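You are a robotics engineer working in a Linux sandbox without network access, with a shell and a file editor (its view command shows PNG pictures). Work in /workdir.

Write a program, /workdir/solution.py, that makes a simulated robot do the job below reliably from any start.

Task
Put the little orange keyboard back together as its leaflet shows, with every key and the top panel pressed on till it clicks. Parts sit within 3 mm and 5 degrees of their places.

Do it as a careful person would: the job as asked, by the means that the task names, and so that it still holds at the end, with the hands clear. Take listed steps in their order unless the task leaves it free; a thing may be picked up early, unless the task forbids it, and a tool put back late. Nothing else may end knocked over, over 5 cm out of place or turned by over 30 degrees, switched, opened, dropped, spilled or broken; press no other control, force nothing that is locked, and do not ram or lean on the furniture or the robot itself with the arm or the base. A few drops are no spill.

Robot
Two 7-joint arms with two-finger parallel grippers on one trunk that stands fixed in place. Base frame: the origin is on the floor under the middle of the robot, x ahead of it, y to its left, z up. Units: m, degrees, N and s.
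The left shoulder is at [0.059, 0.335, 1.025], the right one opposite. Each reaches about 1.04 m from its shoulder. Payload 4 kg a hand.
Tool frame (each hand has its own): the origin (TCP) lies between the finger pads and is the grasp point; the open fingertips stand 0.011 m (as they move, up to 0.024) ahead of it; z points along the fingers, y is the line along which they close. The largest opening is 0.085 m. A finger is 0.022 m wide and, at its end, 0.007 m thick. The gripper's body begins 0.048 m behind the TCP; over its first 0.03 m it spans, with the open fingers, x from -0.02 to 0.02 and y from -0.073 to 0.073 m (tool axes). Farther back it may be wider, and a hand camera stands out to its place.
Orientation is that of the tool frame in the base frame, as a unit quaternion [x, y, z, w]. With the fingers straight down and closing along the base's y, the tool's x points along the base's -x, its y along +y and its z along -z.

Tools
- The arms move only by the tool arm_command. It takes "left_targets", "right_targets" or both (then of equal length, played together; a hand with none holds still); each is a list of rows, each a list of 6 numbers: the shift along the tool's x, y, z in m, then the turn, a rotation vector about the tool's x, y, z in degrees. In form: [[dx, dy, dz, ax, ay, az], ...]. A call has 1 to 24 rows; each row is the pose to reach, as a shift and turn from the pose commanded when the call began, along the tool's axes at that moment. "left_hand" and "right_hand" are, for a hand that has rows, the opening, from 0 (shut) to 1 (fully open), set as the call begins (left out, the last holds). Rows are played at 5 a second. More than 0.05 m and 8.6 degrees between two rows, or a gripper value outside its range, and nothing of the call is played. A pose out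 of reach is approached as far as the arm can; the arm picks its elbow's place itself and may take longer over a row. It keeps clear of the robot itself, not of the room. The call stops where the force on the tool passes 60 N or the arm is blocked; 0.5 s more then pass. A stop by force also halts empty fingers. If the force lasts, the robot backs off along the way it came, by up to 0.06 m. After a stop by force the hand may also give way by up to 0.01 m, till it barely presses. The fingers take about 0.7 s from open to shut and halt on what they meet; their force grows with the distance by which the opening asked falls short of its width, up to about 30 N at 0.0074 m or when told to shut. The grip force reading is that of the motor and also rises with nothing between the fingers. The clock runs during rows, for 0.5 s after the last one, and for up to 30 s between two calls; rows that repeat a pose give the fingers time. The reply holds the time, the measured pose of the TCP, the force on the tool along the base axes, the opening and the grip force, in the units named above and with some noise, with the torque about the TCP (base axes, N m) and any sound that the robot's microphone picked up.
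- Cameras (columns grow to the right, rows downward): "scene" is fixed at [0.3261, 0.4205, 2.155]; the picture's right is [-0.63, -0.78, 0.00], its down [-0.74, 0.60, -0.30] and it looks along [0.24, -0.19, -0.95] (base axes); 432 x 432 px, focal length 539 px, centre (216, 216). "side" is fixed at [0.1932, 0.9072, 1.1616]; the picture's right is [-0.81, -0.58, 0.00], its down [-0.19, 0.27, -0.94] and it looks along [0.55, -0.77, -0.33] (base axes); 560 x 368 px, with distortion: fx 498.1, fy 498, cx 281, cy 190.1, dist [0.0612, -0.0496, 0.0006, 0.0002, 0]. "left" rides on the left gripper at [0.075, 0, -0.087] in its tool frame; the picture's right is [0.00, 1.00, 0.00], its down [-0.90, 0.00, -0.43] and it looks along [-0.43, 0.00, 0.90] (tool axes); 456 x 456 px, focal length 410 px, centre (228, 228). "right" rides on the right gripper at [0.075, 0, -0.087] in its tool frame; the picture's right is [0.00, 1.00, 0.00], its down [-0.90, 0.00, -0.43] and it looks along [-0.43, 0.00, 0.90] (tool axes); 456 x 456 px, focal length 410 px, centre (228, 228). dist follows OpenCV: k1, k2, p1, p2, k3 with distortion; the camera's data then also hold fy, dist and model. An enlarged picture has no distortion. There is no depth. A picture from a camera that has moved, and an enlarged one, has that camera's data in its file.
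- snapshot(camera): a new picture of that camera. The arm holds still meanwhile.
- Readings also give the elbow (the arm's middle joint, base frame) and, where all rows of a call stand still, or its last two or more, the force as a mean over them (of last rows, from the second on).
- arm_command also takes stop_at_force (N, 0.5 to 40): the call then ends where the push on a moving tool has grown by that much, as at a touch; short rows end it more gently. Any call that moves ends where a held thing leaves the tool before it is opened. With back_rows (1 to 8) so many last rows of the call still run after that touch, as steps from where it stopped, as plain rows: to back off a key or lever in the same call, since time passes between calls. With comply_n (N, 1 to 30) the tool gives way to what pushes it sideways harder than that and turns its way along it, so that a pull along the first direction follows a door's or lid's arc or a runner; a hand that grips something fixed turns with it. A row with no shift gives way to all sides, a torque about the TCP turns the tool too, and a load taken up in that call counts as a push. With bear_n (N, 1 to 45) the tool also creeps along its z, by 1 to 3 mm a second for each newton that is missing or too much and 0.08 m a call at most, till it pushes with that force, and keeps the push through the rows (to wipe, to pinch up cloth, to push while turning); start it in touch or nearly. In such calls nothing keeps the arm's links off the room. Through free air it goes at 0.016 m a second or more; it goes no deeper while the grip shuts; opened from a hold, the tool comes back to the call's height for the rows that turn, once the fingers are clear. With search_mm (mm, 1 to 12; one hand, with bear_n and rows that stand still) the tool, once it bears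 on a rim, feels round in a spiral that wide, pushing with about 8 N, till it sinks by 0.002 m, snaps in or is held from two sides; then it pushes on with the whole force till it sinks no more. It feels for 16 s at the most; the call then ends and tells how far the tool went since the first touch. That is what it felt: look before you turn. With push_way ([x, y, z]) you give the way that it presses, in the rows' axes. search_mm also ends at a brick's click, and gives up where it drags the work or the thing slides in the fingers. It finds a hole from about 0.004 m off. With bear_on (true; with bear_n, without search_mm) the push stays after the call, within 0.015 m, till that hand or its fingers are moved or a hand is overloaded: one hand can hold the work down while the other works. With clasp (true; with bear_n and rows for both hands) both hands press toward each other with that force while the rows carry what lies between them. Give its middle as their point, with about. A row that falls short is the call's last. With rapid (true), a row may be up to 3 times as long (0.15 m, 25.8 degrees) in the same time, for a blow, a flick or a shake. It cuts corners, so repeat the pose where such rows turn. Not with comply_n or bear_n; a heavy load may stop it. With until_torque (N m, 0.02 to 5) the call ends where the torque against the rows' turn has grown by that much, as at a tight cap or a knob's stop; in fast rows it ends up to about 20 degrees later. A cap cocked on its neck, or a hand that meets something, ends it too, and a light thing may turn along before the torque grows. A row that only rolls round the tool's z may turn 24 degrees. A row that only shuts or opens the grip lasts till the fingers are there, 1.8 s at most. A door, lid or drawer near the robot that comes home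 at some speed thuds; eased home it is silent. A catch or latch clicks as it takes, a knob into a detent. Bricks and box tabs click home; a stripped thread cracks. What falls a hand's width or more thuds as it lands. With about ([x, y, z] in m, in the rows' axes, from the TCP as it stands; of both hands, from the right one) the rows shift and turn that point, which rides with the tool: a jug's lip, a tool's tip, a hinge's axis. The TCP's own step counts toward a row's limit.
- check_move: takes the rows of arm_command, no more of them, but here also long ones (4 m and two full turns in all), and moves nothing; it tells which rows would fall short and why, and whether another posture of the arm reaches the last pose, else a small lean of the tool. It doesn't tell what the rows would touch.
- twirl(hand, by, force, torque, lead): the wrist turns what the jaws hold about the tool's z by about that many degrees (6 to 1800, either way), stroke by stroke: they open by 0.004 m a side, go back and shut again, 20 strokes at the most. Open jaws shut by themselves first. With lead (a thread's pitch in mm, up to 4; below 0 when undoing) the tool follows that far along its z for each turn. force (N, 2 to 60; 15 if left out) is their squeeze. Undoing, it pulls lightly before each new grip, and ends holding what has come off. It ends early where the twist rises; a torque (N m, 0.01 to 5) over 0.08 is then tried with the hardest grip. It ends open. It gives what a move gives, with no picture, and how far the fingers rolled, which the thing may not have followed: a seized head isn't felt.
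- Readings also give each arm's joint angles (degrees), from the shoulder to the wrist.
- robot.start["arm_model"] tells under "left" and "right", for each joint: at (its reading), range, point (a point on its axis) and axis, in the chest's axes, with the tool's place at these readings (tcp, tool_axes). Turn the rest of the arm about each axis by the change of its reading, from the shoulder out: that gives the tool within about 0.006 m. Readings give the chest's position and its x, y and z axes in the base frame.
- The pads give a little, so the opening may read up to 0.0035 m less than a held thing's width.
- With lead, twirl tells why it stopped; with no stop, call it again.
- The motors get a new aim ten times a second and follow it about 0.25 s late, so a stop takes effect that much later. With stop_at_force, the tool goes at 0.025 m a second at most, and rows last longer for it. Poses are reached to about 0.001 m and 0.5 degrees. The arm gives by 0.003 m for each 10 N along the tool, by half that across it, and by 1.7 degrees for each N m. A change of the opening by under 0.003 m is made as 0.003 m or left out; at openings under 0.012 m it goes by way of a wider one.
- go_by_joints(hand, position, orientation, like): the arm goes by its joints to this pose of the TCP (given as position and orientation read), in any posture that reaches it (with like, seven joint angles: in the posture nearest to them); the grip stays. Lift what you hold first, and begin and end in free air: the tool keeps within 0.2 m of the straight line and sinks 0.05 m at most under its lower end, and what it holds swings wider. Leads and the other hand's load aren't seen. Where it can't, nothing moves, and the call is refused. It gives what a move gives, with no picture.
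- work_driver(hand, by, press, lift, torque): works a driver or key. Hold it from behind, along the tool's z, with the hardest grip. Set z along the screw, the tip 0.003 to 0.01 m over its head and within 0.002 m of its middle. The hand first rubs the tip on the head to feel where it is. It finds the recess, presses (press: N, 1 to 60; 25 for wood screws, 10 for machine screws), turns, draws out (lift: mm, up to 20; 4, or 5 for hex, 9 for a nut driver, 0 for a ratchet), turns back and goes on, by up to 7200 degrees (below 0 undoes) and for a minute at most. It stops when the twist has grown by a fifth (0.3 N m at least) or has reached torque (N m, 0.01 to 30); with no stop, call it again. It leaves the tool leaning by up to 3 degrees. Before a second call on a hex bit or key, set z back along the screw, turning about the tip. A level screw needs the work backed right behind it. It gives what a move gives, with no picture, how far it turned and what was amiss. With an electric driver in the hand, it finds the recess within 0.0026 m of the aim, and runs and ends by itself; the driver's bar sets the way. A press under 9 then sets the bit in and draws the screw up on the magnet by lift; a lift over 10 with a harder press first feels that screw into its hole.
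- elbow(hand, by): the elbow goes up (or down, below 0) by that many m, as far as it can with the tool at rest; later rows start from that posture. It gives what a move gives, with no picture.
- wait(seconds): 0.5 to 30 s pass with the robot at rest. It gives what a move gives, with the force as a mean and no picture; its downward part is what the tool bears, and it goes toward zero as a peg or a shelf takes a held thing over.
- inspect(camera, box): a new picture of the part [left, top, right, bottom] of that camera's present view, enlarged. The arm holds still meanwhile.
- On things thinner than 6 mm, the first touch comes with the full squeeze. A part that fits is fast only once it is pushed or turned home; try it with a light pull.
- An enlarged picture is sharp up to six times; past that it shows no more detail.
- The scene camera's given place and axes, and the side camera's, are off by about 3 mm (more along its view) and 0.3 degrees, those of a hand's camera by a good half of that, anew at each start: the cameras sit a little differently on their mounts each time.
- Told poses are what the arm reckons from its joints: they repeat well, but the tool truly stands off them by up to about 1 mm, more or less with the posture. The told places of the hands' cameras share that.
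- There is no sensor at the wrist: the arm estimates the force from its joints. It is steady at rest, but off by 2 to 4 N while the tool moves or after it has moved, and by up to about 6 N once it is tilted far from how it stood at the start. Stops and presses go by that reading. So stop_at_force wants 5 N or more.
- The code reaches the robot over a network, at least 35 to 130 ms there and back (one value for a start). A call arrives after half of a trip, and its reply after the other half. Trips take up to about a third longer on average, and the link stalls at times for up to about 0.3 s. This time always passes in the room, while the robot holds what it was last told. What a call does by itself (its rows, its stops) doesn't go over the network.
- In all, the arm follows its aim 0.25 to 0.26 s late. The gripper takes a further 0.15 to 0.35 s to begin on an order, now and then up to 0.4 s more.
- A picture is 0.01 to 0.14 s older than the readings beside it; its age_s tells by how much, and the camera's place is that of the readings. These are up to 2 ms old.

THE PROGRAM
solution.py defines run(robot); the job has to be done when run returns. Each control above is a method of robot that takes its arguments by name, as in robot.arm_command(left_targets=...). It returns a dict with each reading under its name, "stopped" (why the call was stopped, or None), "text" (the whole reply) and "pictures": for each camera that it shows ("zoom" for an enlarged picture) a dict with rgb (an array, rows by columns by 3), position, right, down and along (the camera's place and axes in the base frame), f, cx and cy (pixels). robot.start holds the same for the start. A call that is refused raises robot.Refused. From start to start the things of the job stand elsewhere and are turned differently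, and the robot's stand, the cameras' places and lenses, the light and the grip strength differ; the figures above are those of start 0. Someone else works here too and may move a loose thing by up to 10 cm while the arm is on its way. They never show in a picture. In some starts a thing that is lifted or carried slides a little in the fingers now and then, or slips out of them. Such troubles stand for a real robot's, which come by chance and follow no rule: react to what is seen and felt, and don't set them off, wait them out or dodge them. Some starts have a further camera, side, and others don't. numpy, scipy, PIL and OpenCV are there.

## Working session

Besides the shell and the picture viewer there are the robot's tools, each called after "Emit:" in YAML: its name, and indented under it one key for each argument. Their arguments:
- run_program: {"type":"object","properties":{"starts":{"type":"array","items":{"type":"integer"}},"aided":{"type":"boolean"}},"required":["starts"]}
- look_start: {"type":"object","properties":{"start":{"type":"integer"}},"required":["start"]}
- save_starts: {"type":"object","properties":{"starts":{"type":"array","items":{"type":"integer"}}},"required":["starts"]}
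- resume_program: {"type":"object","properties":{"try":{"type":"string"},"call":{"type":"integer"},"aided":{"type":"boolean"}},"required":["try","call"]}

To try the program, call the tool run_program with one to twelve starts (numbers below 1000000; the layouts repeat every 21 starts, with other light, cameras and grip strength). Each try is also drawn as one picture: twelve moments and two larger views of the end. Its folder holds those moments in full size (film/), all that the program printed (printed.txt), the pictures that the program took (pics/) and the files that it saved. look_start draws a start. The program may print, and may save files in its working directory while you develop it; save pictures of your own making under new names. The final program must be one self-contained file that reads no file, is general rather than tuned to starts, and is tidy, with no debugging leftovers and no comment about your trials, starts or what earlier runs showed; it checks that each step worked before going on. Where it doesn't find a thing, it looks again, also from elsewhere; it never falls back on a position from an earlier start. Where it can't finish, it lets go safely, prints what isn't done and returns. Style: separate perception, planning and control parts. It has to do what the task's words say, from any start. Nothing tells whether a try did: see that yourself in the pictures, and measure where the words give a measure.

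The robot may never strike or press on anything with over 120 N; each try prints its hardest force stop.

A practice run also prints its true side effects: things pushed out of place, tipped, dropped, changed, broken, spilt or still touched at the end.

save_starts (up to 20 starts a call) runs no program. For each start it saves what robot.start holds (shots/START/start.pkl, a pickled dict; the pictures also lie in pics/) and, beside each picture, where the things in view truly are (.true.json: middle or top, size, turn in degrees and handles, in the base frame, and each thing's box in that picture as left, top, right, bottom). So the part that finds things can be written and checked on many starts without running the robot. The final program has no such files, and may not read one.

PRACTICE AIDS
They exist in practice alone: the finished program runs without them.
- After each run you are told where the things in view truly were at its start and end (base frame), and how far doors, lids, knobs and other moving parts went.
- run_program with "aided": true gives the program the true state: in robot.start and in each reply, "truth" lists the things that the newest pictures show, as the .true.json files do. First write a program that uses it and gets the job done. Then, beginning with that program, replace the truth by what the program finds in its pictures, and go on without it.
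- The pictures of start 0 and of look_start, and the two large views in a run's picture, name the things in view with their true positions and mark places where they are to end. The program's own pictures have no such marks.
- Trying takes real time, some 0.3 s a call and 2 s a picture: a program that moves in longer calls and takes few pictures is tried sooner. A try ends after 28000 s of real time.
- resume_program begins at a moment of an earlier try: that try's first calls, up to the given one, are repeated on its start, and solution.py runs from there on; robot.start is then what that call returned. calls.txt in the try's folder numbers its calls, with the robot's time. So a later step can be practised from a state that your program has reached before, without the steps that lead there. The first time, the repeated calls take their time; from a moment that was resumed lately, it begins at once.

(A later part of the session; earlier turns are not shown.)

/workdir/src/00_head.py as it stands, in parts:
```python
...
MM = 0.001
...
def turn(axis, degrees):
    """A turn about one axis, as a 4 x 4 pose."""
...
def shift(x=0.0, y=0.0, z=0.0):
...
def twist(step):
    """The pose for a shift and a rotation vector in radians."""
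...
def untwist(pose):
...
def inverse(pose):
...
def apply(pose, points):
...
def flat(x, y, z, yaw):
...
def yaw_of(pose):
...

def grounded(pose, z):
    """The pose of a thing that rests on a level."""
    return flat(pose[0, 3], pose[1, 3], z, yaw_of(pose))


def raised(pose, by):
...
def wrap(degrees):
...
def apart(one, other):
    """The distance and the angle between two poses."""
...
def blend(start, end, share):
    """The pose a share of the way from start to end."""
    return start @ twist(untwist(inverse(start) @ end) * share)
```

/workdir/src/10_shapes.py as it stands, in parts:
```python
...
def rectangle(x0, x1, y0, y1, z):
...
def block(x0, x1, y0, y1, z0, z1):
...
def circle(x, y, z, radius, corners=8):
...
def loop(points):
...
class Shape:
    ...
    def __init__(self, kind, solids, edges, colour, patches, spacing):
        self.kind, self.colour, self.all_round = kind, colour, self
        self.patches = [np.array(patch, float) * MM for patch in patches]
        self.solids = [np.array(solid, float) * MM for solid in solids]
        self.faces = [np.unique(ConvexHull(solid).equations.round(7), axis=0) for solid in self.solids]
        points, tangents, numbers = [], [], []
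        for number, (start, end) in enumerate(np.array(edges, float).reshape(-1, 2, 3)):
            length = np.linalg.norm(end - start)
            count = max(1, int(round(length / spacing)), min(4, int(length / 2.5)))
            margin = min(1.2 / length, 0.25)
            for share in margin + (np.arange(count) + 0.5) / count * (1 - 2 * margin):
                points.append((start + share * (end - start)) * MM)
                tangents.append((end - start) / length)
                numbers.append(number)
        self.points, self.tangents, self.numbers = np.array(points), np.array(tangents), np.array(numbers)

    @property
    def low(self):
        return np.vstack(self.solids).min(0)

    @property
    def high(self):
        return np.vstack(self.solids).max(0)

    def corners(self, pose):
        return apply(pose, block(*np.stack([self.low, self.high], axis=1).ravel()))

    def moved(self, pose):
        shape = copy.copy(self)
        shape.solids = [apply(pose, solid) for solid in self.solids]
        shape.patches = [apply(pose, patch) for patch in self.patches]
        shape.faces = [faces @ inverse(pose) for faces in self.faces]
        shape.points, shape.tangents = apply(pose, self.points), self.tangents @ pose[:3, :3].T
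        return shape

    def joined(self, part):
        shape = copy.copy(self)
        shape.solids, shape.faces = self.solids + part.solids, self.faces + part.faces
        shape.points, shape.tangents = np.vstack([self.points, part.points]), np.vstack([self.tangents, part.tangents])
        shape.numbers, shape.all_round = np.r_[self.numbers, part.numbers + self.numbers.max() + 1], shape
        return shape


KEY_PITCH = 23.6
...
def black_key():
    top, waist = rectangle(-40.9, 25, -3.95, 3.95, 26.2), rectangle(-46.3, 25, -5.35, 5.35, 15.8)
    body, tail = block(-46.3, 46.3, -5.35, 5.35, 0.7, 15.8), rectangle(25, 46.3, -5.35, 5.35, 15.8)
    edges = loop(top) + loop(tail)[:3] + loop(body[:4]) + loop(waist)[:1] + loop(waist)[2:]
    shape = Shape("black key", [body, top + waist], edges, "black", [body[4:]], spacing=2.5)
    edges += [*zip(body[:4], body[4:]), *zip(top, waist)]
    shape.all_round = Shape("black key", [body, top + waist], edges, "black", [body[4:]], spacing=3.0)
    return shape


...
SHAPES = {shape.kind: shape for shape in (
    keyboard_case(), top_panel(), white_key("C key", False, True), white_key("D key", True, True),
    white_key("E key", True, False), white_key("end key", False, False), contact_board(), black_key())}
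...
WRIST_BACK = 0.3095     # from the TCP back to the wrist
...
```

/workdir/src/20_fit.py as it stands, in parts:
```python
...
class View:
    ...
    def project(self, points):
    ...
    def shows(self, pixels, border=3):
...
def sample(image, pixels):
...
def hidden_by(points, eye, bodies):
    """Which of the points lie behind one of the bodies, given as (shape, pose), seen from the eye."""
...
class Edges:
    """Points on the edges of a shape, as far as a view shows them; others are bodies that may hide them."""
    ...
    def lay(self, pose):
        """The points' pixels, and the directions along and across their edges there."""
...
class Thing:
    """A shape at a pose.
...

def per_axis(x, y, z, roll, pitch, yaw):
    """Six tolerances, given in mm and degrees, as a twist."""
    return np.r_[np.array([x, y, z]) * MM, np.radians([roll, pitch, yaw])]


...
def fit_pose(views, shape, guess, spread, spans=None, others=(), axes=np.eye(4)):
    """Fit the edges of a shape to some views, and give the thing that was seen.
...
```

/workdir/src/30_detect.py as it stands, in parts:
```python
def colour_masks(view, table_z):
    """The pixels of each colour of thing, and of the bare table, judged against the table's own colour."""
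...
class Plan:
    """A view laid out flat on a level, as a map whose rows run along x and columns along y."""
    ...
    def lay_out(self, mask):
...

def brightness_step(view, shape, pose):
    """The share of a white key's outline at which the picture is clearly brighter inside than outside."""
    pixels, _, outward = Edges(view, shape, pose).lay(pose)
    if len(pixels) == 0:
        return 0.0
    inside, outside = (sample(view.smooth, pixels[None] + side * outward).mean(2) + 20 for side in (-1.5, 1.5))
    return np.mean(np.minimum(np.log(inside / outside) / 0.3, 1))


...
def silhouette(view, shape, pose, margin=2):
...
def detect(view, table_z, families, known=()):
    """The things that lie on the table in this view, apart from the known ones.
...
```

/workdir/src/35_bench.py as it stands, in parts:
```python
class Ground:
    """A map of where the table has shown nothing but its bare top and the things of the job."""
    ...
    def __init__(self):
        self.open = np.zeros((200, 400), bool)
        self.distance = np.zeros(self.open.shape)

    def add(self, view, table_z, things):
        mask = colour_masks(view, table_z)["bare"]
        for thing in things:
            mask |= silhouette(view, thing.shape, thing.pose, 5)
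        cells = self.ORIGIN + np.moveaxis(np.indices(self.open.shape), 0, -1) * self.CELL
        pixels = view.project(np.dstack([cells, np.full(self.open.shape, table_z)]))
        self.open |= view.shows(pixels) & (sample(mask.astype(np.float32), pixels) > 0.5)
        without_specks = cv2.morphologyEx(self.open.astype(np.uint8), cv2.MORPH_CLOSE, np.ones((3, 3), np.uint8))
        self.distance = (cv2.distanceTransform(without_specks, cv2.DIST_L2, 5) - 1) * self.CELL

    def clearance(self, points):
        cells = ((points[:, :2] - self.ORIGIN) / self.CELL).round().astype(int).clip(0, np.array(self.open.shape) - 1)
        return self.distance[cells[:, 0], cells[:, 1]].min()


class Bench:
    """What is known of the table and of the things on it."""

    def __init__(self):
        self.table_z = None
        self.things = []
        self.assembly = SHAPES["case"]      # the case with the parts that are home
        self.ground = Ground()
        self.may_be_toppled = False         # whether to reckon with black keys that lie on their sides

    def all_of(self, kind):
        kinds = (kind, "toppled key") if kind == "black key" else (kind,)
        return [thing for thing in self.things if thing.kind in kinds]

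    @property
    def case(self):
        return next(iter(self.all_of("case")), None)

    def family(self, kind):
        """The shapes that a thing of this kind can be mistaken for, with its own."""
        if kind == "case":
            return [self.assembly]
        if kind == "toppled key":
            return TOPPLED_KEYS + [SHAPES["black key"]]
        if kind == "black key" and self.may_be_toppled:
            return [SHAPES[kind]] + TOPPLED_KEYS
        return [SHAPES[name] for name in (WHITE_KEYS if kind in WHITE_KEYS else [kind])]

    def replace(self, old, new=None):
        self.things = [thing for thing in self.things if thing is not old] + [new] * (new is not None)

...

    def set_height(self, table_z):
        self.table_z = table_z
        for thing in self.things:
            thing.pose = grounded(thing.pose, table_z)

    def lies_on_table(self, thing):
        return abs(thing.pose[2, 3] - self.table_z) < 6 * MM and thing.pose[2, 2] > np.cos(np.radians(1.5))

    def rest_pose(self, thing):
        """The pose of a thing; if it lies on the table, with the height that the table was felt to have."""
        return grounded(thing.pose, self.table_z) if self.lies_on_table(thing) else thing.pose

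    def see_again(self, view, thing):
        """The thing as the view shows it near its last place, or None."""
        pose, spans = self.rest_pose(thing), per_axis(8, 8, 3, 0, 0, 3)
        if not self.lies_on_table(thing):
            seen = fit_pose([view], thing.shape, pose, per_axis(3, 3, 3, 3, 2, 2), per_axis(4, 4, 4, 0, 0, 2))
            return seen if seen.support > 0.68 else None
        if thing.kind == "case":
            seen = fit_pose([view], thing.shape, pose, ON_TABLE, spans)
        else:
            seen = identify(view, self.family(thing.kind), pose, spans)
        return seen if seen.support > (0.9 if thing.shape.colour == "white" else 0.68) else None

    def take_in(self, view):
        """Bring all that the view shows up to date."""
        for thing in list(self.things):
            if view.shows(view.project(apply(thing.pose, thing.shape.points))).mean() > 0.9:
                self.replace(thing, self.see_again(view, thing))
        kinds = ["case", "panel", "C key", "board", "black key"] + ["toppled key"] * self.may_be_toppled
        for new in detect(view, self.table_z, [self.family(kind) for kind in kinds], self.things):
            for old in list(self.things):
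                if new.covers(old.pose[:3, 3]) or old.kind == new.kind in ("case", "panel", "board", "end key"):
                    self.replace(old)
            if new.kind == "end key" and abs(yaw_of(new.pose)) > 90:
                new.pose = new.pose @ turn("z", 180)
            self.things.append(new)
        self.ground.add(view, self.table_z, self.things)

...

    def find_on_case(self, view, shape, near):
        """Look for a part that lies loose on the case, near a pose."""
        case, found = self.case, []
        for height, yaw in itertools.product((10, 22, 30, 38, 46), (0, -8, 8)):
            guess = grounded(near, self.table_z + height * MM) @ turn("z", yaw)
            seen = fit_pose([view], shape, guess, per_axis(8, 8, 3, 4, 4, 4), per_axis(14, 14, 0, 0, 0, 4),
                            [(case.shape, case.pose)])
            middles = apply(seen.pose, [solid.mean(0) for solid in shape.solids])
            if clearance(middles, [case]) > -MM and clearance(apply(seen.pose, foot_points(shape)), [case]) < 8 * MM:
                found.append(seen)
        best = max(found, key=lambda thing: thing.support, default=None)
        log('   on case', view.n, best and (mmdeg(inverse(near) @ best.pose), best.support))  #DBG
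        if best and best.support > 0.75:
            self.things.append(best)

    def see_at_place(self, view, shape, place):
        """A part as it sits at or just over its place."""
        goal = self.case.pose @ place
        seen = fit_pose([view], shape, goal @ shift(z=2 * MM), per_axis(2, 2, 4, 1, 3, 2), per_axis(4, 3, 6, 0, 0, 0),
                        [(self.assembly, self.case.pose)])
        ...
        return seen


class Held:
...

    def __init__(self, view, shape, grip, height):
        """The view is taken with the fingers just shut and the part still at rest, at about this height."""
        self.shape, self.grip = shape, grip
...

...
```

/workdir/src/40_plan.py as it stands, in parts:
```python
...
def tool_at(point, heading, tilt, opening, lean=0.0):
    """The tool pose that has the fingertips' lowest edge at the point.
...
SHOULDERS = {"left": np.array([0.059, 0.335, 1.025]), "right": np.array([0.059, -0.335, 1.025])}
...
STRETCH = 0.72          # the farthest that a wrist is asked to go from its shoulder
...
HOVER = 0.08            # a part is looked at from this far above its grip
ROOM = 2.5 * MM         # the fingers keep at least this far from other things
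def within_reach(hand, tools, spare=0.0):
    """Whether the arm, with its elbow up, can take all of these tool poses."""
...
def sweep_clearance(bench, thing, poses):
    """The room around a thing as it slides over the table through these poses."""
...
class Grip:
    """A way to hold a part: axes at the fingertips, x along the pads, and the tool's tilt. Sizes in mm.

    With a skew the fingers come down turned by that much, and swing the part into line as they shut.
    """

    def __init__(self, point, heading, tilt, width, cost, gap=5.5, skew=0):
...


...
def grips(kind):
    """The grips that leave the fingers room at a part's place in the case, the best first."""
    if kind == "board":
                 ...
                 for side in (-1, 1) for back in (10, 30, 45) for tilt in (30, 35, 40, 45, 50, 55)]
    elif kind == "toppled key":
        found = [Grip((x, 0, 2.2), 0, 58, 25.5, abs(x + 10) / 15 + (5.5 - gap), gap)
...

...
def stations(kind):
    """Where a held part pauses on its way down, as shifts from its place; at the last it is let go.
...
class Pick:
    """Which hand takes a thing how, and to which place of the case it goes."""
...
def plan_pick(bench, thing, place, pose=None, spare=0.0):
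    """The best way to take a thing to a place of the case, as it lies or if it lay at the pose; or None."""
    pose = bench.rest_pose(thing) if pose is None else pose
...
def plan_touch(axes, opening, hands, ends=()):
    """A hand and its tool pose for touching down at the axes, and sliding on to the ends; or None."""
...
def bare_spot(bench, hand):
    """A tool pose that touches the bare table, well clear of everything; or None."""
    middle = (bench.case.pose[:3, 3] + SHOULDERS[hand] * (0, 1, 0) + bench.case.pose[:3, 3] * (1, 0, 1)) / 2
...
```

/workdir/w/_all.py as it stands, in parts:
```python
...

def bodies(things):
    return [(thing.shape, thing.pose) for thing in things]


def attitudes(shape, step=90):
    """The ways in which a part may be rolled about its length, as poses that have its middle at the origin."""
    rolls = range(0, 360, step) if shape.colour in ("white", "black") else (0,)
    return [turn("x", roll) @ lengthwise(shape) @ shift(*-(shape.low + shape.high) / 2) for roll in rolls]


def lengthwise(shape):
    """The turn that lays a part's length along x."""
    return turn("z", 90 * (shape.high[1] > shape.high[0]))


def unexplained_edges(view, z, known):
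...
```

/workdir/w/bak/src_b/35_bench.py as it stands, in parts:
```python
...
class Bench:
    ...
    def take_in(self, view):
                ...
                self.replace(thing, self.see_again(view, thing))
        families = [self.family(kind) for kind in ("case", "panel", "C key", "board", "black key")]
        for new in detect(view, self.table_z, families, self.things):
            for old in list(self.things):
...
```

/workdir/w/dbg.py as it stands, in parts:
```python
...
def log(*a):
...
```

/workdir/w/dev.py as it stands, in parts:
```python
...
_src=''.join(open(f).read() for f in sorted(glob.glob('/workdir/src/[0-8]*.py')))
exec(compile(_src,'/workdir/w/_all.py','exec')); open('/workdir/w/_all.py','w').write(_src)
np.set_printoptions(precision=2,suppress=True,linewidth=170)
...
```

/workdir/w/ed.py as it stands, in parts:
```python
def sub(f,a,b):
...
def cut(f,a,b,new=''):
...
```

```bash
cd /workdir && cat > /tmp/e.py <<'EOF'
import sys,re; sys.path.insert(0,'/workdir/w')
from ed import *
F='src/00_head.py'
sub(F,'''def grounded(pose, z):''','''def roll_of(pose):
    return float(np.degrees(np.arctan2(pose[2, 1], pose[2, 2])))


def pitch_of(pose):
    return float(np.degrees(-np.arcsin(pose[2, 0])))


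def grounded(pose, z):''')
sub(F,'''    return start @ twist(untwist(inverse(start) @ end) * share)

''','''    return start @ twist(untwist(inverse(start) @ end) * share)


def along_lines(pairs):
    """Points at most 4 mm apart on the lines between pairs of points."""
    return np.vstack([np.linspace(a, b, int(np.linalg.norm(np.subtract(a, b)) / (4 * MM)) + 2) for a, b in pairs])
''')
F='src/10_shapes.py'
sub(F,'''        self.points, self.tangents, self.numbers = np.array(points), np.array(tangents), np.array(numbers)

    @property
    def low(self):
        return np.vstack(self.solids).min(0)

    @property
    def high(self):
        return np.vstack(self.solids).max(0)

    def corners(self, pose):
        return apply(pose, block(*np.stack([self.low, self.high], axis=1).ravel()))
''','''        self.points, self.tangents, self.numbers = np.array(points), np.array(tangents), np.array(numbers)

    @property
    def is_key(self):
        return self.colour in ("white", "black")

    @property
    def low(self):
        return np.vstack(self.solids).min(0)

    @property
    def high(self):
        return np.vstack(self.solids).max(0)

    def corners(self, pose):
        return apply(pose, block(*np.stack([self.low, self.high], axis=1).ravel()))

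    def lowest(self, pose):
        """The height of the shape's lowest point at a pose."""
        return apply(pose, np.vstack([*self.solids, np.zeros(3)]))[:, 2].min()

    def outside(self, points):
        """About how far each point lies outside of the shape; below zero within it."""
        return np.min([(points @ faces[:, :3].T + faces[:, 3]).max(1) for faces in self.faces], axis=0)

    def attitude(self, roll=0):
        """The pose that lays the shape's length along x, with its middle at the origin, and rolls it."""
        return turn("x", roll) @ turn("z", 90 * (self.high[1] > self.high[0])) @ shift(*-(self.low + self.high) / 2)
''')

F='src/20_fit.py'
sub(F,'''def per_axis(''','''def bodies(things):
    return [(thing.shape, thing.pose) for thing in things]


def clearance(points, things):
    """How far the points stay from the things, up to 2 cm; below zero if they reach into one."""
    least = 0.02
    for thing in things:
        local = apply(inverse(thing.pose), points)
        near = local[np.all((local > thing.shape.low - 0.02) & (local < thing.shape.high + 0.02), axis=1)]
        least = thing.shape.outside(near).min(initial=least)
    return least


def per_axis(''')

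F='src/30_detect.py'
cut(F,'''        self.open = np.zeros((200, 400), bool)''',None,'''        self.open = np.zeros((200, 400), bool)

    def add(self, view, table_z, things):
        mask = colour_masks(view, table_z)["bare"]
        for thing in things:
            mask |= silhouette(view, thing.shape, thing.pose, 5)
        cells = self.ORIGIN + np.moveaxis(np.indices(self.open.shape), 0, -1) * self.CELL
        pixels = view.project(np.dstack([cells, np.full(self.open.shape, table_z)]))
        self.open |= view.shows(pixels) & (sample(mask.astype(np.float32), pixels) > 0.5)

    def room(self, points, things=()):
        """How far each of the points is from the things and from the end of the open table."""
        free = cv2.morphologyEx(self.open.astype(np.uint8), cv2.MORPH_CLOSE, np.ones((3, 3), np.uint8))
        for thing in things:
            corners = (thing.shape.corners(thing.pose)[:, :2] - self.ORIGIN) / self.CELL
            cv2.fillConvexPoly(free, cv2.convexHull(corners[:, ::-1].round().astype(np.int32)), 0)
        distance = (cv2.distanceTransform(free, cv2.DIST_L2, 5) - 1) * self.CELL
        cells = ((points[..., :2] - self.ORIGIN) / self.CELL).round().astype(int).clip(0, np.array(free.shape) - 1)
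        return distance[cells[..., 0], cells[..., 1]]
''')
sub(F,'''def brightness_step(''','''def is_bare(view, table_z, spot):
    """Whether the view shows nothing but the table around a spot."""
    pixels = view.project(spot + np.array(circle(0, 0, 0, 0.012) + circle(0, 0, 0, 0.005)))
    bare = sample(colour_masks(view, table_z)["bare"].astype(np.float32), pixels[None])[0]
    return bool(np.all(view.shows(pixels) & (bare > 0.5)))


def brightness_step(''')
EOF
python3 /tmp/e.py
cat > src/32_strays.py <<'EOF'


class Stray(Thing):
    """A part that lies anyhow, or close upon others. It is known by all of its edges."""


def rolls(shape, step=45):
    return range(0, 360, step) if shape.is_key else (0,)


def level_axes(shape, pose):
    """Axes at a part's middle, given in its own: x along it and y level."""
    middle = inverse(shape.attitude())
    return middle @ turn("x", -roll_of(pose @ middle))


def unexplained_edges(view, z, known):
    """A plan of a level with the sharp edges that no known thing accounts for.

    Each cell holds the edge's strength times the cosine and the sine of twice its angle.
    """
    explained = np.zeros(view.free.shape, np.uint8)
    for thing in known:
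        others = bodies(other for other in known if other is not thing)
        pixels, along, _ = Edges(view, thing.shape.all_round, thing.pose, others).lay(thing.pose)
        dashes = np.stack([pixels - 2.5 * along, pixels + 2.5 * along], axis=1)
        cv2.polylines(explained, dashes.round().astype(np.int32), False, 1, 4)
    fine = Plan(view, z, 3)
    colours = sample(view.smooth, fine.pixels)
    change = np.gradient(colours, axis=1) - 1j * np.gradient(colours, axis=0)
    square = (change ** 2).sum(2) / (cv2.GaussianBlur(colours.mean(2), (0, 0), 4) + 60) ** 2
    contrast = np.sqrt(np.abs(square)) + 1e-6
    sharp = contrast - cv2.morphologyEx(contrast, cv2.MORPH_OPEN, np.ones((5, 5), np.uint8))
    field = square / contrast ** 2 * sharp / (sharp + 0.05) * fine.lay_out(1 - explained)
    field = cv2.GaussianBlur(np.dstack([field.real, field.imag]).astype(np.float32), (0, 0), 1.8)
    return cv2.resize(field, None, fx=1 / 3, fy=1 / 3, interpolation=cv2.INTER_AREA)


@functools.lru_cache(maxsize=None)
def edge_stencils(shape):
    """For each roll and yaw of a part: that pose, with its top at zero, and its edges as they show from above."""
    radius = int(np.linalg.norm(shape.high - shape.low) / 2 / Plan.CELL) + 2
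    found = []
    for roll in rolls(shape, 45 if shape.colour == "black" else 90):
        laid = shape.moved(shape.attitude(roll))
        keep = ~hidden_by(laid.points, np.array([0, 0, 0.3]), [(laid, np.eye(4))])
        keep &= (np.abs(laid.tangents[:, 2]) < 0.8) & (laid.points[:, 2] > laid.low[2] + 2 * MM)
        weights = np.bincount(laid.numbers[keep])[laid.numbers[keep]] ** -0.3
        for yaw in range(0, 360, 4):
            to_complex = np.array([1, 1j, 0]) * np.exp(1j * np.radians(yaw))
            cells = (laid.points[keep] @ to_complex / Plan.CELL + radius * (1 + 1j)).round()
            stencil = np.zeros((2 * radius + 1,) * 2, np.complex64)
            np.add.at(stencil, (cells.real.astype(int), cells.imag.astype(int)),
                      weights / weights.sum() * (laid.tangents[keep] @ to_complex) ** 2)
            found.append((flat(0, 0, -laid.high[2], yaw) @ shape.attitude(roll), (stencil.real, stencil.imag)))
    return found


def stray_guesses(view, shape, table_z, known, most=7):
    """Distinct poses at which a part would account for edges that are left over in a view."""
    peaks = []
    for z in table_z + np.array([14, 30, 46]) * MM:
        origin, field = Plan(view, z).origin, cv2.split(unexplained_edges(view, z, known))
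        for pose, stencils in edge_stencils(shape):
            scores = sum(cv2.filter2D(layer, -1, weights, borderType=cv2.BORDER_CONSTANT)
                         for layer, weights in zip(field, stencils))
            cell = np.unravel_index(scores.argmax(), scores.shape)
            peaks.append((scores[cell], shift(*(origin + np.array(cell) * Plan.CELL), z) @ pose))
    guesses, taken = [], []
    for _, pose in sorted(peaks, key=lambda peak: -peak[0]):
        ends = view.project(apply(pose @ inverse(shape.attitude()), [(-0.04, 0, 0), (0.04, 0, 0)]))
        if len(guesses) < most and all(np.abs(ends - other).max() > 9 for other in taken):
            guesses.append(pose)
            taken += [ends, ends[::-1]]
    return guesses


def find_stray(views, shape, table_z, known, likely=()):
    """A part of this shape that lies anyhow among the known things, as the views show it; or None.

    likely are poses that are worth a try.
    """
    def fit(guess):
        seen = fit_pose(views, shape, guess, per_axis(8, 6, 12, 15, 12, 4), per_axis(8, 5, 12, 0, 12, 3),
                        bodies(known), level_axes(shape, guess))
        points = apply(seen.pose, shape.points)
        gap = min(clearance(points, known), points[:, 2].min() - table_z) / MM
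        seen.evidence -= len(views) * (8 * max(-gap - 2.5, 0) + 5 * (gap > 4))
        return seen

    for view in views:
        roughs = [fit(guess) for guess in [*likely, *stray_guesses(view, shape, table_z, known)]]
        log('   rough', view.n, shape.kind, [(round(f.support, 2), round(f.evidence)) for f in roughs])  #DBG
        fits = []
        for rough in sorted(roughs, key=lambda thing: -thing.evidence)[:3]:
            middle = rough.pose @ level_axes(shape, rough.pose)
            fits += [rough] + [fit(middle @ turn("z", about) @ shape.attitude(roll))
                               for about in (0, 180) for roll in rolls(shape)]
            best = max(fits, key=lambda thing: thing.evidence)
            log('   stray', shape.kind, best.pose[:3, 3] * 1000, 'ypr', np.array([yaw_of(best.pose), pitch_of(best.pose), roll_of(best.pose)]), best.support, best.evidence)  #DBG
            if best.support > 0.85 and best.evidence > 12 * len(views):
                break
        if best.support > 0.78 and best.evidence > 10 * len(views):
            return Stray(shape, best.pose, best.support, best.share_in_view, best.evidence)
    return None
EOF
cat > /tmp/e.py <<'EOF'
import sys,re; sys.path.insert(0,'/workdir/w')
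from ed import *
F='src/35_bench.py'
cut(F,'''        self.may_be_toppled = False''','''    @property
    def case(''','''
    def all_of(self, kind):
        return [thing for thing in self.things if thing.kind == kind]

    def all_but(self, thing):
        return [other for other in self.things if other is not thing]

''')
cut(F,'''        if kind == "toppled key":''','''        return [SHAPES[name] for''','')
sub(F,'''[thing for thing in self.things if thing is not old] + [new]''','''self.all_but(old) + [new]''')
cut(F,'''    def set_height(''','''        if thing.kind == "case":
            seen''','''    def set_height(self, table_z):
        for thing in self.things:
            thing.pose = raised(self.rest_pose(thing), table_z - self.table_z)
        self.table_z = table_z

    def lies_on_table(self, thing):
        """Whether a thing lies on the table itself, on any of its long faces."""
        roll = roll_of(thing.pose)
        return (thing.shape.lowest(thing.pose) - self.table_z < 6 * MM and abs(pitch_of(thing.pose)) < 5
                and abs(roll - 90 * round(roll / 90)) < (6 if thing.shape.is_key else 1.5))

    def rest_pose(self, thing):
        """The pose of a thing; if it lies on the table, squared up and at the height that the table was felt."""
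        if not self.lies_on_table(thing):
            return thing.pose
        pitch, roll = pitch_of(thing.pose), 90 * round(roll_of(thing.pose) / 90)
        middle = (thing.shape.low + thing.shape.high) / 2
        pose = flat(*apply(thing.pose, middle), yaw_of(thing.pose)) @ turn("y", pitch * (abs(pitch) > 1.8))
        pose = pose @ turn("x", roll) @ shift(*-middle)
        return raised(pose, self.table_z - thing.shape.lowest(pose))

    def see_again(self, view, thing):
        """The thing as the view shows it near its last place, or None."""
        pose, spans = self.rest_pose(thing), per_axis(8, 8, 3, 0, 0, 3)
        if isinstance(thing, Stray):
            seen = fit_pose([view], thing.shape, pose, per_axis(2, 2, 1, 1.5, 0.7, 1), per_axis(3, 3, 0, 0, 0, 1),
                            bodies(self.all_but(thing)), level_axes(thing.shape, pose))
            if seen.share_in_view < 0.35:
                return thing
            return Stray(thing.shape, seen.pose, seen.support) if seen.support > 0.6 else None
''')
sub(F,'''        kinds = ["case", "panel", "C key", "board", "black key"] + ["toppled key"] * self.may_be_toppled
        for new in detect(view, self.table_z, [self.family(kind) for kind in kinds], self.things):''','''        families = [self.family(kind) for kind in ("case", "panel", "C key", "board", "black key")]
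        for new in detect(view, self.table_z, families, self.things):''')
cut(F,'''    def find_on_case(''','''    def see_at_place(''','''    def sort_out(self, views, wanted):
        """Go over a spot where a part has come down, in views from several sides.

        wanted lists the kinds that are to be found there, each with poses that it is likely to have.
        """
        wanted = list(wanted)
        for thing in list(self.things):
            seen = fit_pose(views, thing.shape, self.rest_pose(thing), per_axis(5, 5, 2, 0.4, 0.4, 3),
                            per_axis(6, 6, 0, 0, 0, 4), bodies(self.all_but(thing)), level_axes(thing.shape, thing.pose))
            if seen.share_in_view > 0.6 and seen.support > {"orange": 0.6, "white": 0.85}.get(thing.shape.colour, 0.75):
                thing.pose = seen.pose
            elif seen.share_in_view > 0.6 and thing.kind != "case":
                log('   doubtful', thing.kind, thing.pose[:3, 3] * 1000, seen.support)  #DBG
                self.replace(thing)
                wanted.append((thing.kind, [thing.pose]))
        while wanted:
            found = [find_stray(views, SHAPES[kind].all_round, self.table_z, self.things, likely) for kind, likely in wanted]
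            if not any(found):
                break
            best = max(filter(None, found), key=lambda stray: stray.evidence)
            del wanted[found.index(best)]
            self.things.append(best)
        for thing in list(self.things):
            self.replace(thing, self.classified(thing))

    def classified(self, thing):
        """The thing as an ordinary one if it lies upright and apart on the table, or else as a stray."""
        if thing.kind == "case":
            return thing
        shape = SHAPES[thing.kind]
        if (self.lies_on_table(thing) and abs(roll_of(thing.pose)) < 45 and abs(pitch_of(thing.pose)) < 1.8
                and clearance(apply(thing.pose, shape.points), self.all_but(thing)) > 4 * MM):
            return Thing(shape, thing.pose, thing.support)
        return Stray(shape.all_round, thing.pose, thing.support)

''')
cut(F,'''    def __init__(self, view, shape, grip, height):''','''        log('   gripped\'''','''    def __init__(self, view, shape, grip, pose, others=()):
        """The view is taken with the fingers just shut and the part still at rest, at about this pose."""
        self.shape, self.grip = shape, grip
        guess = view.tool @ inverse(grip.tool)
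        guess = raised(guess, pose[2, 3] - guess[2, 3])
        seen = fit_pose([view], shape, guess, per_axis(4, 3, 0.4, 0.3, 0.2, 1), per_axis(5, 3, 0, 0, 0, 1),
                        bodies(others), grip.axes)
        self.support, self.origin = seen.support, seen.pose if seen.support > 0.6 else guess
        self.in_hand = inverse(view.tool) @ self.origin
''')

F='src/40_plan.py'
cut(F,'''def along_lines(pairs):''','''@functools.lru_cache(maxsize=None)
def hand_points''','')
cut(F,'''def clearance(points, things):''','''def sweep_clearance''','')
sub(F,'''    return min(bench.ground.clearance(points), clearance(points, [other for other in bench.things if other is not thing]))''',
'''    return min(bench.ground.room(points).min(), clearance(points, bench.all_but(thing)))''')
sub(F,'''CARRY = 0.06            # parts are carried this high above the table
TURNING = 0.11          # or this high while they are turned end down
''','''ACROSS = 0.22           # and the farthest beyond the robot's middle, where the other hand is parked
CARRY = 0.06            # parts are carried this high above the table
''')
sub(F,'''        line = apply(tool, (0, 0, -WRIST_BACK)) - SHOULDERS[hand]
        length = np.linalg.norm(line)
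        if not 0.3 < length < STRETCH - spare or abs(yaw_of(tool)) > 150:
            return False
''','''        wrist, side = apply(tool, (0, 0, -WRIST_BACK)), np.sign(SHOULDERS[hand][1])
        line = wrist - SHOULDERS[hand]
        length = np.linalg.norm(line)
        if not 0.3 < length < STRETCH - spare or abs(yaw_of(tool)) > 150 or -side * wrist[1] > ACROSS - spare:
            return False
''')
cut(F,'''class Grip:''','''def stations(kind):''','''class Grip:
    """A way to hold a part: axes at the fingertips, x along the pads, and the tool's tilt. Sizes in mm.

    The gap is left on either side as the fingers come down. With a skew they come down turned by
    that much, and swing the part into line as they shut.
    """

    def __init__(self, axes, tilt, width, cost, gap=5.5, skew=0):
        self.axes, self.width, self.cost, self.skew = axes, width * MM, cost, skew
        self.tool = self.axes @ tool_at((0, 0, 0), 0, tilt, self.width)
        self.opening = ((width + 16 * np.sin(np.radians(abs(skew)))) / np.cos(np.radians(skew)) + 2 * gap) * MM
        self.swings = [self.axes @ turn("z", angle) @ inverse(self.axes)
                       for angle in np.linspace(0, skew, abs(skew) // 4 + 1)]


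@functools.lru_cache(maxsize=None)
def grips(kind):
    """The grips that leave the fingers room at a part's place in the case, the best first."""
    if kind == "board":
        found = [Grip(shift(x * MM, 0, 3.2 * MM), tilt, 13, abs(skew) / 20 + abs(x + 20) / 30 + abs(tilt - 45) / 5, skew=skew)
                 for x in (-20, -38, 0, -55) for tilt in (45, 50) for skew in range(-55, 56, 5)]
    elif kind == "panel":
        found = [Grip(flat(0, -back * side * MM, 7.5 * MM, 90 * side), tilt, 55.6, back / 20 + abs(tilt - 42) / 8)
                 for side in (-1, 1) for back in (10, 30, 45) for tilt in (30, 35, 40, 45, 50, 55)]
    else:
        spots, height, width = ((-20, -28, -4), 14, 11) if kind == "black key" else ((-46, -56), 10.5, 22.2)
        found = [Grip(shift(x * MM, 0, height * MM), tilt, width, number + (tilt - 40) / 10 + (5.5 - gap), gap)
                 for number, x in enumerate(spots) for tilt in (40, 45, 50, 55) for gap in (5.5, 3.5)]
    return sorted(found, key=lambda grip: grip.cost)


@functools.lru_cache(maxsize=None)
def cross_section(kind, roll, x):
    """The y and z of points within a rolled key at x from its middle; all in mm."""
    grid = np.stack(np.meshgrid(x, np.arange(-15, 15, 0.25), np.arange(-15, 15, 0.25)), axis=-1).reshape(-1, 3)
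    return grid[SHAPES[kind].outside(apply(inverse(SHAPES[kind].attitude(roll)), grid * MM)) < 0, 1:]


def cross_grips(kind, roll, spots, headings, tilts):
    """Grips across a rolled key, at spots along it where its section is even under the pads; the best first."""
    found = []
    for x, heading, tilt, depth in itertools.product(spots, headings, tilts, (12, 8.5, 5.5)):
        slope, way = np.tan(np.radians(tilt)), np.cos(np.radians(heading))
        ends = (x - way * (depth * slope + 2), x + way * min(depth / slope, 14))
        sections = [cross_section(kind, roll, round(end)) for end in ends]
        if min(map(len, sections)) == 0 or np.abs(sections[0].max(0) - sections[1].max(0)).max() > 1 or np.abs(
                sections[0].min(0) - sections[1].min(0)).max() > 1:
            continue
        level = sections[0][:, 1].max() - depth
        across = sections[0][sections[0][:, 1] > level, 0]
        axes = inverse(SHAPES[kind].attitude(roll)) @ flat(x * MM, across.mean() * MM, level * MM, heading)
        if level > sections[0][:, 1].min() + 1.7:
            found += [Grip(axes, tilt, np.ptp(across), abs(np.mean(ends) + 8) / 25 + (12 - depth) / 5 + (5.5 - gap) / 1.5, gap)
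                      for gap in (5.5, 3.5, 2.5)]
    return sorted(found, key=lambda grip: grip.cost)


@functools.lru_cache(maxsize=None)
def moving_grips(kind, roll):
    """Any grips by which a key can be moved about the table."""
    half = int(SHAPES[kind].high[0] / MM)
    return cross_grips(kind, roll, np.linspace(3 - half, half - 3, half // 5), (0, 180), (12, 30, 45))


@functools.lru_cache(maxsize=None)
def tipping_grips(kind, roll):
    """The grips by which a key can be tipped onto its tail."""
    return cross_grips(kind, roll, (-16, -26, 0) if kind == "black key" else (-46, -55), (0,), (57,))


''')
sub(F,'''(0.6, 1) if shape.colour in ("white", "black") else (1, 1)''','''(0.6, 1) if shape.is_key else (1, 1)''')
cut(F,'''class Pick:''','''def plan_touch(''','''class Pick:
    """Which hand takes a thing how, with how much room for the fingers, and where it is to go."""

    def __init__(self, bench, thing, pose, grip, hand, about=np.eye(4)):
        self.thing, self.grip, self.hand, self.about, self.goal = thing, grip, hand, about, None
        tool, points = self.tool(pose), hand_points(grip.opening)
        points = np.vstack([apply(self.tool(pose, 0.012), points), apply(tool, points)])
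        self.room = min(clearance(points, bench.all_but(thing)), points[:, 2].min() - bench.table_z + 4 * MM)
        if grip.skew:
            self.room = min(self.room, sweep_clearance(bench, thing, [pose @ about @ swing for swing in grip.swings]))
        if any(np.all(np.less(apart(tool, failed), (4 * MM, 4))) for failed in bench.failed_grips):
            self.room = 0
        self.merit = min(self.room, 2 * ROOM) / MM - grip.cost

    def tool(self, pose, above=0.0):
        """The tool's pose at the thing, or on the way down to it."""
        pose = pose @ self.about @ self.grip.swings[-1]
        return shift(*above * (pose @ self.grip.axes)[:3, 2]) @ pose @ self.grip.tool


def hands_at(tool, spare=0.0):
    """The hands that can come down to this tool pose, the nearer first."""
    hands = sorted(SHOULDERS, key=lambda hand: np.linalg.norm(SHOULDERS[hand] - tool[:3, 3]))
    return [hand for hand in hands if within_reach(hand, (tool, raised(tool, HOVER)), spare)]


def ways_round(kind):
    return [np.eye(4), turn("z", 180)] if kind == "board" else [np.eye(4)]


def can_place(hand, grip, goal, kind, spare=0.0):
    """Whether a hand can set a part on its goal in the case with this grip."""
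    return within_reach(hand, [goal @ station @ grip.tool for station in stations(kind)], spare)


def plan_pick(bench, thing, place, pose=None, spare=0.0):
    """The best way to take a thing to a place of the case, as it lies or if it lay at the pose; or None."""
    pose = bench.rest_pose(thing) if pose is None else pose
    best = None
    for grip, about in itertools.product(grips(thing.kind), ways_round(thing.kind)) if pose[2, 2] > 0.9 else ():
        if best and best.merit > 2 * ROOM / MM - grip.cost:
            break
        for hand, way in itertools.product(hands_at(pose @ about @ grip.swings[-1] @ grip.tool, spare), ways_round(thing.kind)):
            if can_place(hand, grip, bench.case.pose @ place @ way, thing.kind):
                pick = Pick(bench, thing, pose, grip, hand, about)
                pick.goal = place @ way
                best = pick if best is None or pick.merit > best.merit else best
                break
    return best


def roomy_picks(bench, thing, pose, choices, spare=0.0):
    """The ways to take a thing by one of these grips that leave the fingers some room, the best first."""
    picks = [Pick(bench, thing, pose, grip, hand) for grip in choices for hand in hands_at(pose @ grip.tool, spare)]
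    return sorted((pick for pick in picks if pick.room > 0.5 * ROOM), key=lambda pick: -pick.merit)


def nearest_roll(pose):
    return 90 * round(roll_of(pose) / 90) % 360


def lies_handy(bench, thing, pose, place):
    """Whether a part at this pose could well be taken to its place or, if it is toppled, be tipped on end."""
    if nearest_roll(pose) == 0:
        picks = [plan_pick(bench, thing, place, pose, spare=0.02)]
    else:
        picks = roomy_picks(bench, thing, pose, tipping_grips(thing.kind, nearest_roll(pose))[:1], spare=0.02)
    return any(pick and pick.room > 2 * ROOM for pick in picks)


def table_spots(bench):
    return np.array([(x, y, bench.table_z) for x in np.arange(0.54, 0.85, 0.02) for y in np.arange(-0.5, 0.7, 0.02)])


def can_sweep(hand, tools):
    """Whether an arm can go in straight lines through these tool poses without its wrist swinging far out."""
    between = [blend(*pair, share) for pair in zip(tools, tools[1:]) for share in (0.25, 0.5, 0.75)]
    return (within_reach(hand, tools[1:], spare=0.01) and within_reach(hand, between)
            and all(abs(apply(tool, (0, 0, -WRIST_BACK))[1]) < 0.56 for tool in tools[1:]))


class Layout:
    """The free poses on the table for a part with a certain roll, the handiest first."""

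    def __init__(self, bench, thing, roll, place):
        self.bench, self.thing, self.place, self.handy = bench, thing, place, {}
        attitude, spots = thing.shape.attitude(roll), table_spots(bench)
        corners = thing.shape.corners(attitude)
        (x0, y0, z0), (x1, y1, _) = corners.min(0), corners.max(0)
        feet, found = along_lines(loop(rectangle(x0, x1, y0, y1, 0))), []
        for yaw in range(-180, 180, 30):
            pose = flat(0, 0, -thing.shape.lowest(attitude), yaw) @ attitude
            gaps = bench.ground.room(spots[:, None] + apply(turn("z", yaw), feet), bench.all_but(thing)).min(1)
            costs = abs(yaw_of(pose)) / 20 + np.linalg.norm(spots - thing.pose[:3, 3], axis=1) / 0.1
            costs -= np.minimum(gaps, 0.025) / (4 * MM)
            found += [(cost, shift(*spot) @ pose) for cost, spot, gap in zip(costs, spots, gaps) if gap > 0.012]
        self.poses = [pose for _, pose in sorted(found, key=lambda entry: entry[0])]

    def is_handy(self, number):
        if number not in self.handy:
            self.handy[number] = lies_handy(self.bench, self.thing, self.poses[number], self.place)
        return self.handy[number]

    def best(self, hand, start, tool, opening, any_will_do=False):
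        """Where to lay the part, which a hand at the start holds with this tool pose; or None."""
        for number, pose in enumerate(self.poses):
            end = pose @ tool
            if (within_reach(hand, [end], spare=0.01) and (any_will_do or self.is_handy(number))
                    and can_sweep(hand, [start, raised(end, CARRY), end])
                    and clearance(apply(end, hand_points(opening)), self.bench.all_but(self.thing)) > 2 * ROOM):
                return pose
        return None


def plan_move(bench, thing, place, any_will_do=False):
    """A way to lay a key where it is handy for going to its place or, failing that, anywhere free; or None."""
    pose, picks = bench.rest_pose(thing), []
    for roll in rolls(thing.shape, 90):
        if abs(wrap(roll - roll_of(pose))) < 55:
            layout = Layout(bench, thing, roll, place)
            picks += [(pick, layout) for pick in roomy_picks(bench, thing, pose, moving_grips(thing.kind, roll))]
    distinct = {}
    for pick, layout in sorted(picks, key=lambda entry: -entry[0].merit):
        distinct.setdefault((pick.hand, *pick.grip.tool[:3, 2].round(2)), (pick, layout))
    for anywhere in {False, any_will_do}:
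        for pick, layout in distinct.values():
            pick.goal = layout.best(pick.hand, raised(pick.tool(pose), CARRY), pick.grip.tool, pick.grip.opening, anywhere)
            if pick.goal is not None:
                return pick
    return None


def plan_righting(bench, thing, place):
    """A way to stand a toppled key on its tail, take it anew a quarter turn on and lay it down; or None.

    Gives the pick, whose goal is the standing pose, the second grip and the pose to lay it in.
    """
    pose, spots, half = bench.rest_pose(thing), table_spots(bench), thing.shape.high[0]
    roll = nearest_roll(pose)
    side = -1 if roll == 270 else 1
    second, layout = tipping_grips(thing.kind, (roll - 90 * side) % 360)[0], Layout(bench, thing, roll - 90 * side, place)
    gaps = np.minimum(bench.ground.room(spots, bench.all_but(thing)), bench.ground.room(spots) - 0.02).clip(0, 0.05)
    order = np.argsort(0.05 * np.linalg.norm(spots - pose[:3, 3], axis=1) - gaps)
    for pick in roomy_picks(bench, thing, pose, tipping_grips(thing.kind, roll))[:1]:
        start = raised(pick.tool(pose), CARRY + half)
        for spot, heading in itertools.product(spots[order][gaps[order] > 0.022], (0, -20, 20, -90, 90, -100, 100)):
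            standing = flat(*spot, heading + 45 * side) @ shift(z=half) @ turn("y", 90) @ thing.shape.attitude(roll)
            tools = [raised(standing, by) @ grip.tool
                     for by, grip in ((CARRY, pick.grip), (0, pick.grip), (0, second), (CARRY, second))]
            if within_reach(pick.hand, tools, spare=0.015) and can_sweep(pick.hand, [start] + tools):
                for anywhere in (False, True):
                    pick.goal, laid = standing, layout.best(pick.hand, tools[-1], second.tool, second.opening, anywhere)
                    if laid is not None:
                        return pick, second, laid
    return None


''')
sub(F,'''    for spot in sorted(table_spots(bench), key=lambda spot: np.linalg.norm(spot - middle)):
        tool = tool_at(spot, 0, 40, 0)
        if (bench.ground.clearance(spot[None]) > 0.025 and within_reach(hand, [tool])
                and clearance(apply(raised(tool, -0.005), hand_points(0.0)), bench.things) > 0.015):
            return tool
''','''    spots = table_spots(bench)
    for spot in sorted(spots[bench.ground.room(spots, bench.things) > 0.025], key=lambda spot: np.linalg.norm(spot - middle)):
        tool = tool_at(spot, 0, 40, 0)
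        if within_reach(hand, [tool]) and clearance(apply(raised(tool, -0.005), hand_points(0.0)), bench.things) > 0.015:
            return spot, tool
''')
sub(F,'''"""A tool pose that touches the bare table, well clear of everything; or None."""''','''"""A spot of the table that is well clear of everything, and the tool pose that touches it; or None."""''')
sub('src/35_bench.py','''        self.ground = Ground()
''','''        self.ground = Ground()
        self.failed_grips = []              # tool poses at which a part could not be taken
''')
EOF
python3 /tmp/e.py
```

```text
Traceback (most recent call last):
  File "/tmp/e.py", line 83, in <module>
    cut(F,'''        self.open = np.zeros((200, 400), bool)''',None,'''        self.open = np.zeros((200, 400), bool)
    ~~~^^^^^^^^^^^^^^^^^^^^^^^^^^^^^^^^^^^^^^^^^^^^^^^^^^^^^^^^^^^^^^^^^^^^^^^^^^^^^^^^^^^^^^^^^^^^^^^^^^^^^^^^^^^^^^
  File "/workdir/w/ed.py", line 5, in cut
    f='/workdir/'+f; s=open(f).read(); assert s.count(a)==1,(f,a,s.count(a)); i=s.index(a); j=len(s) if b is None else s.index(b,i+1); open(f,'w').write(s[:i]+new+s[j:])
                                              ^^^^^^^^^^^^^
AssertionError: ('/workdir/src/30_detect.py', '        self.open = np.zeros((200, 400), bool)', 0)
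```

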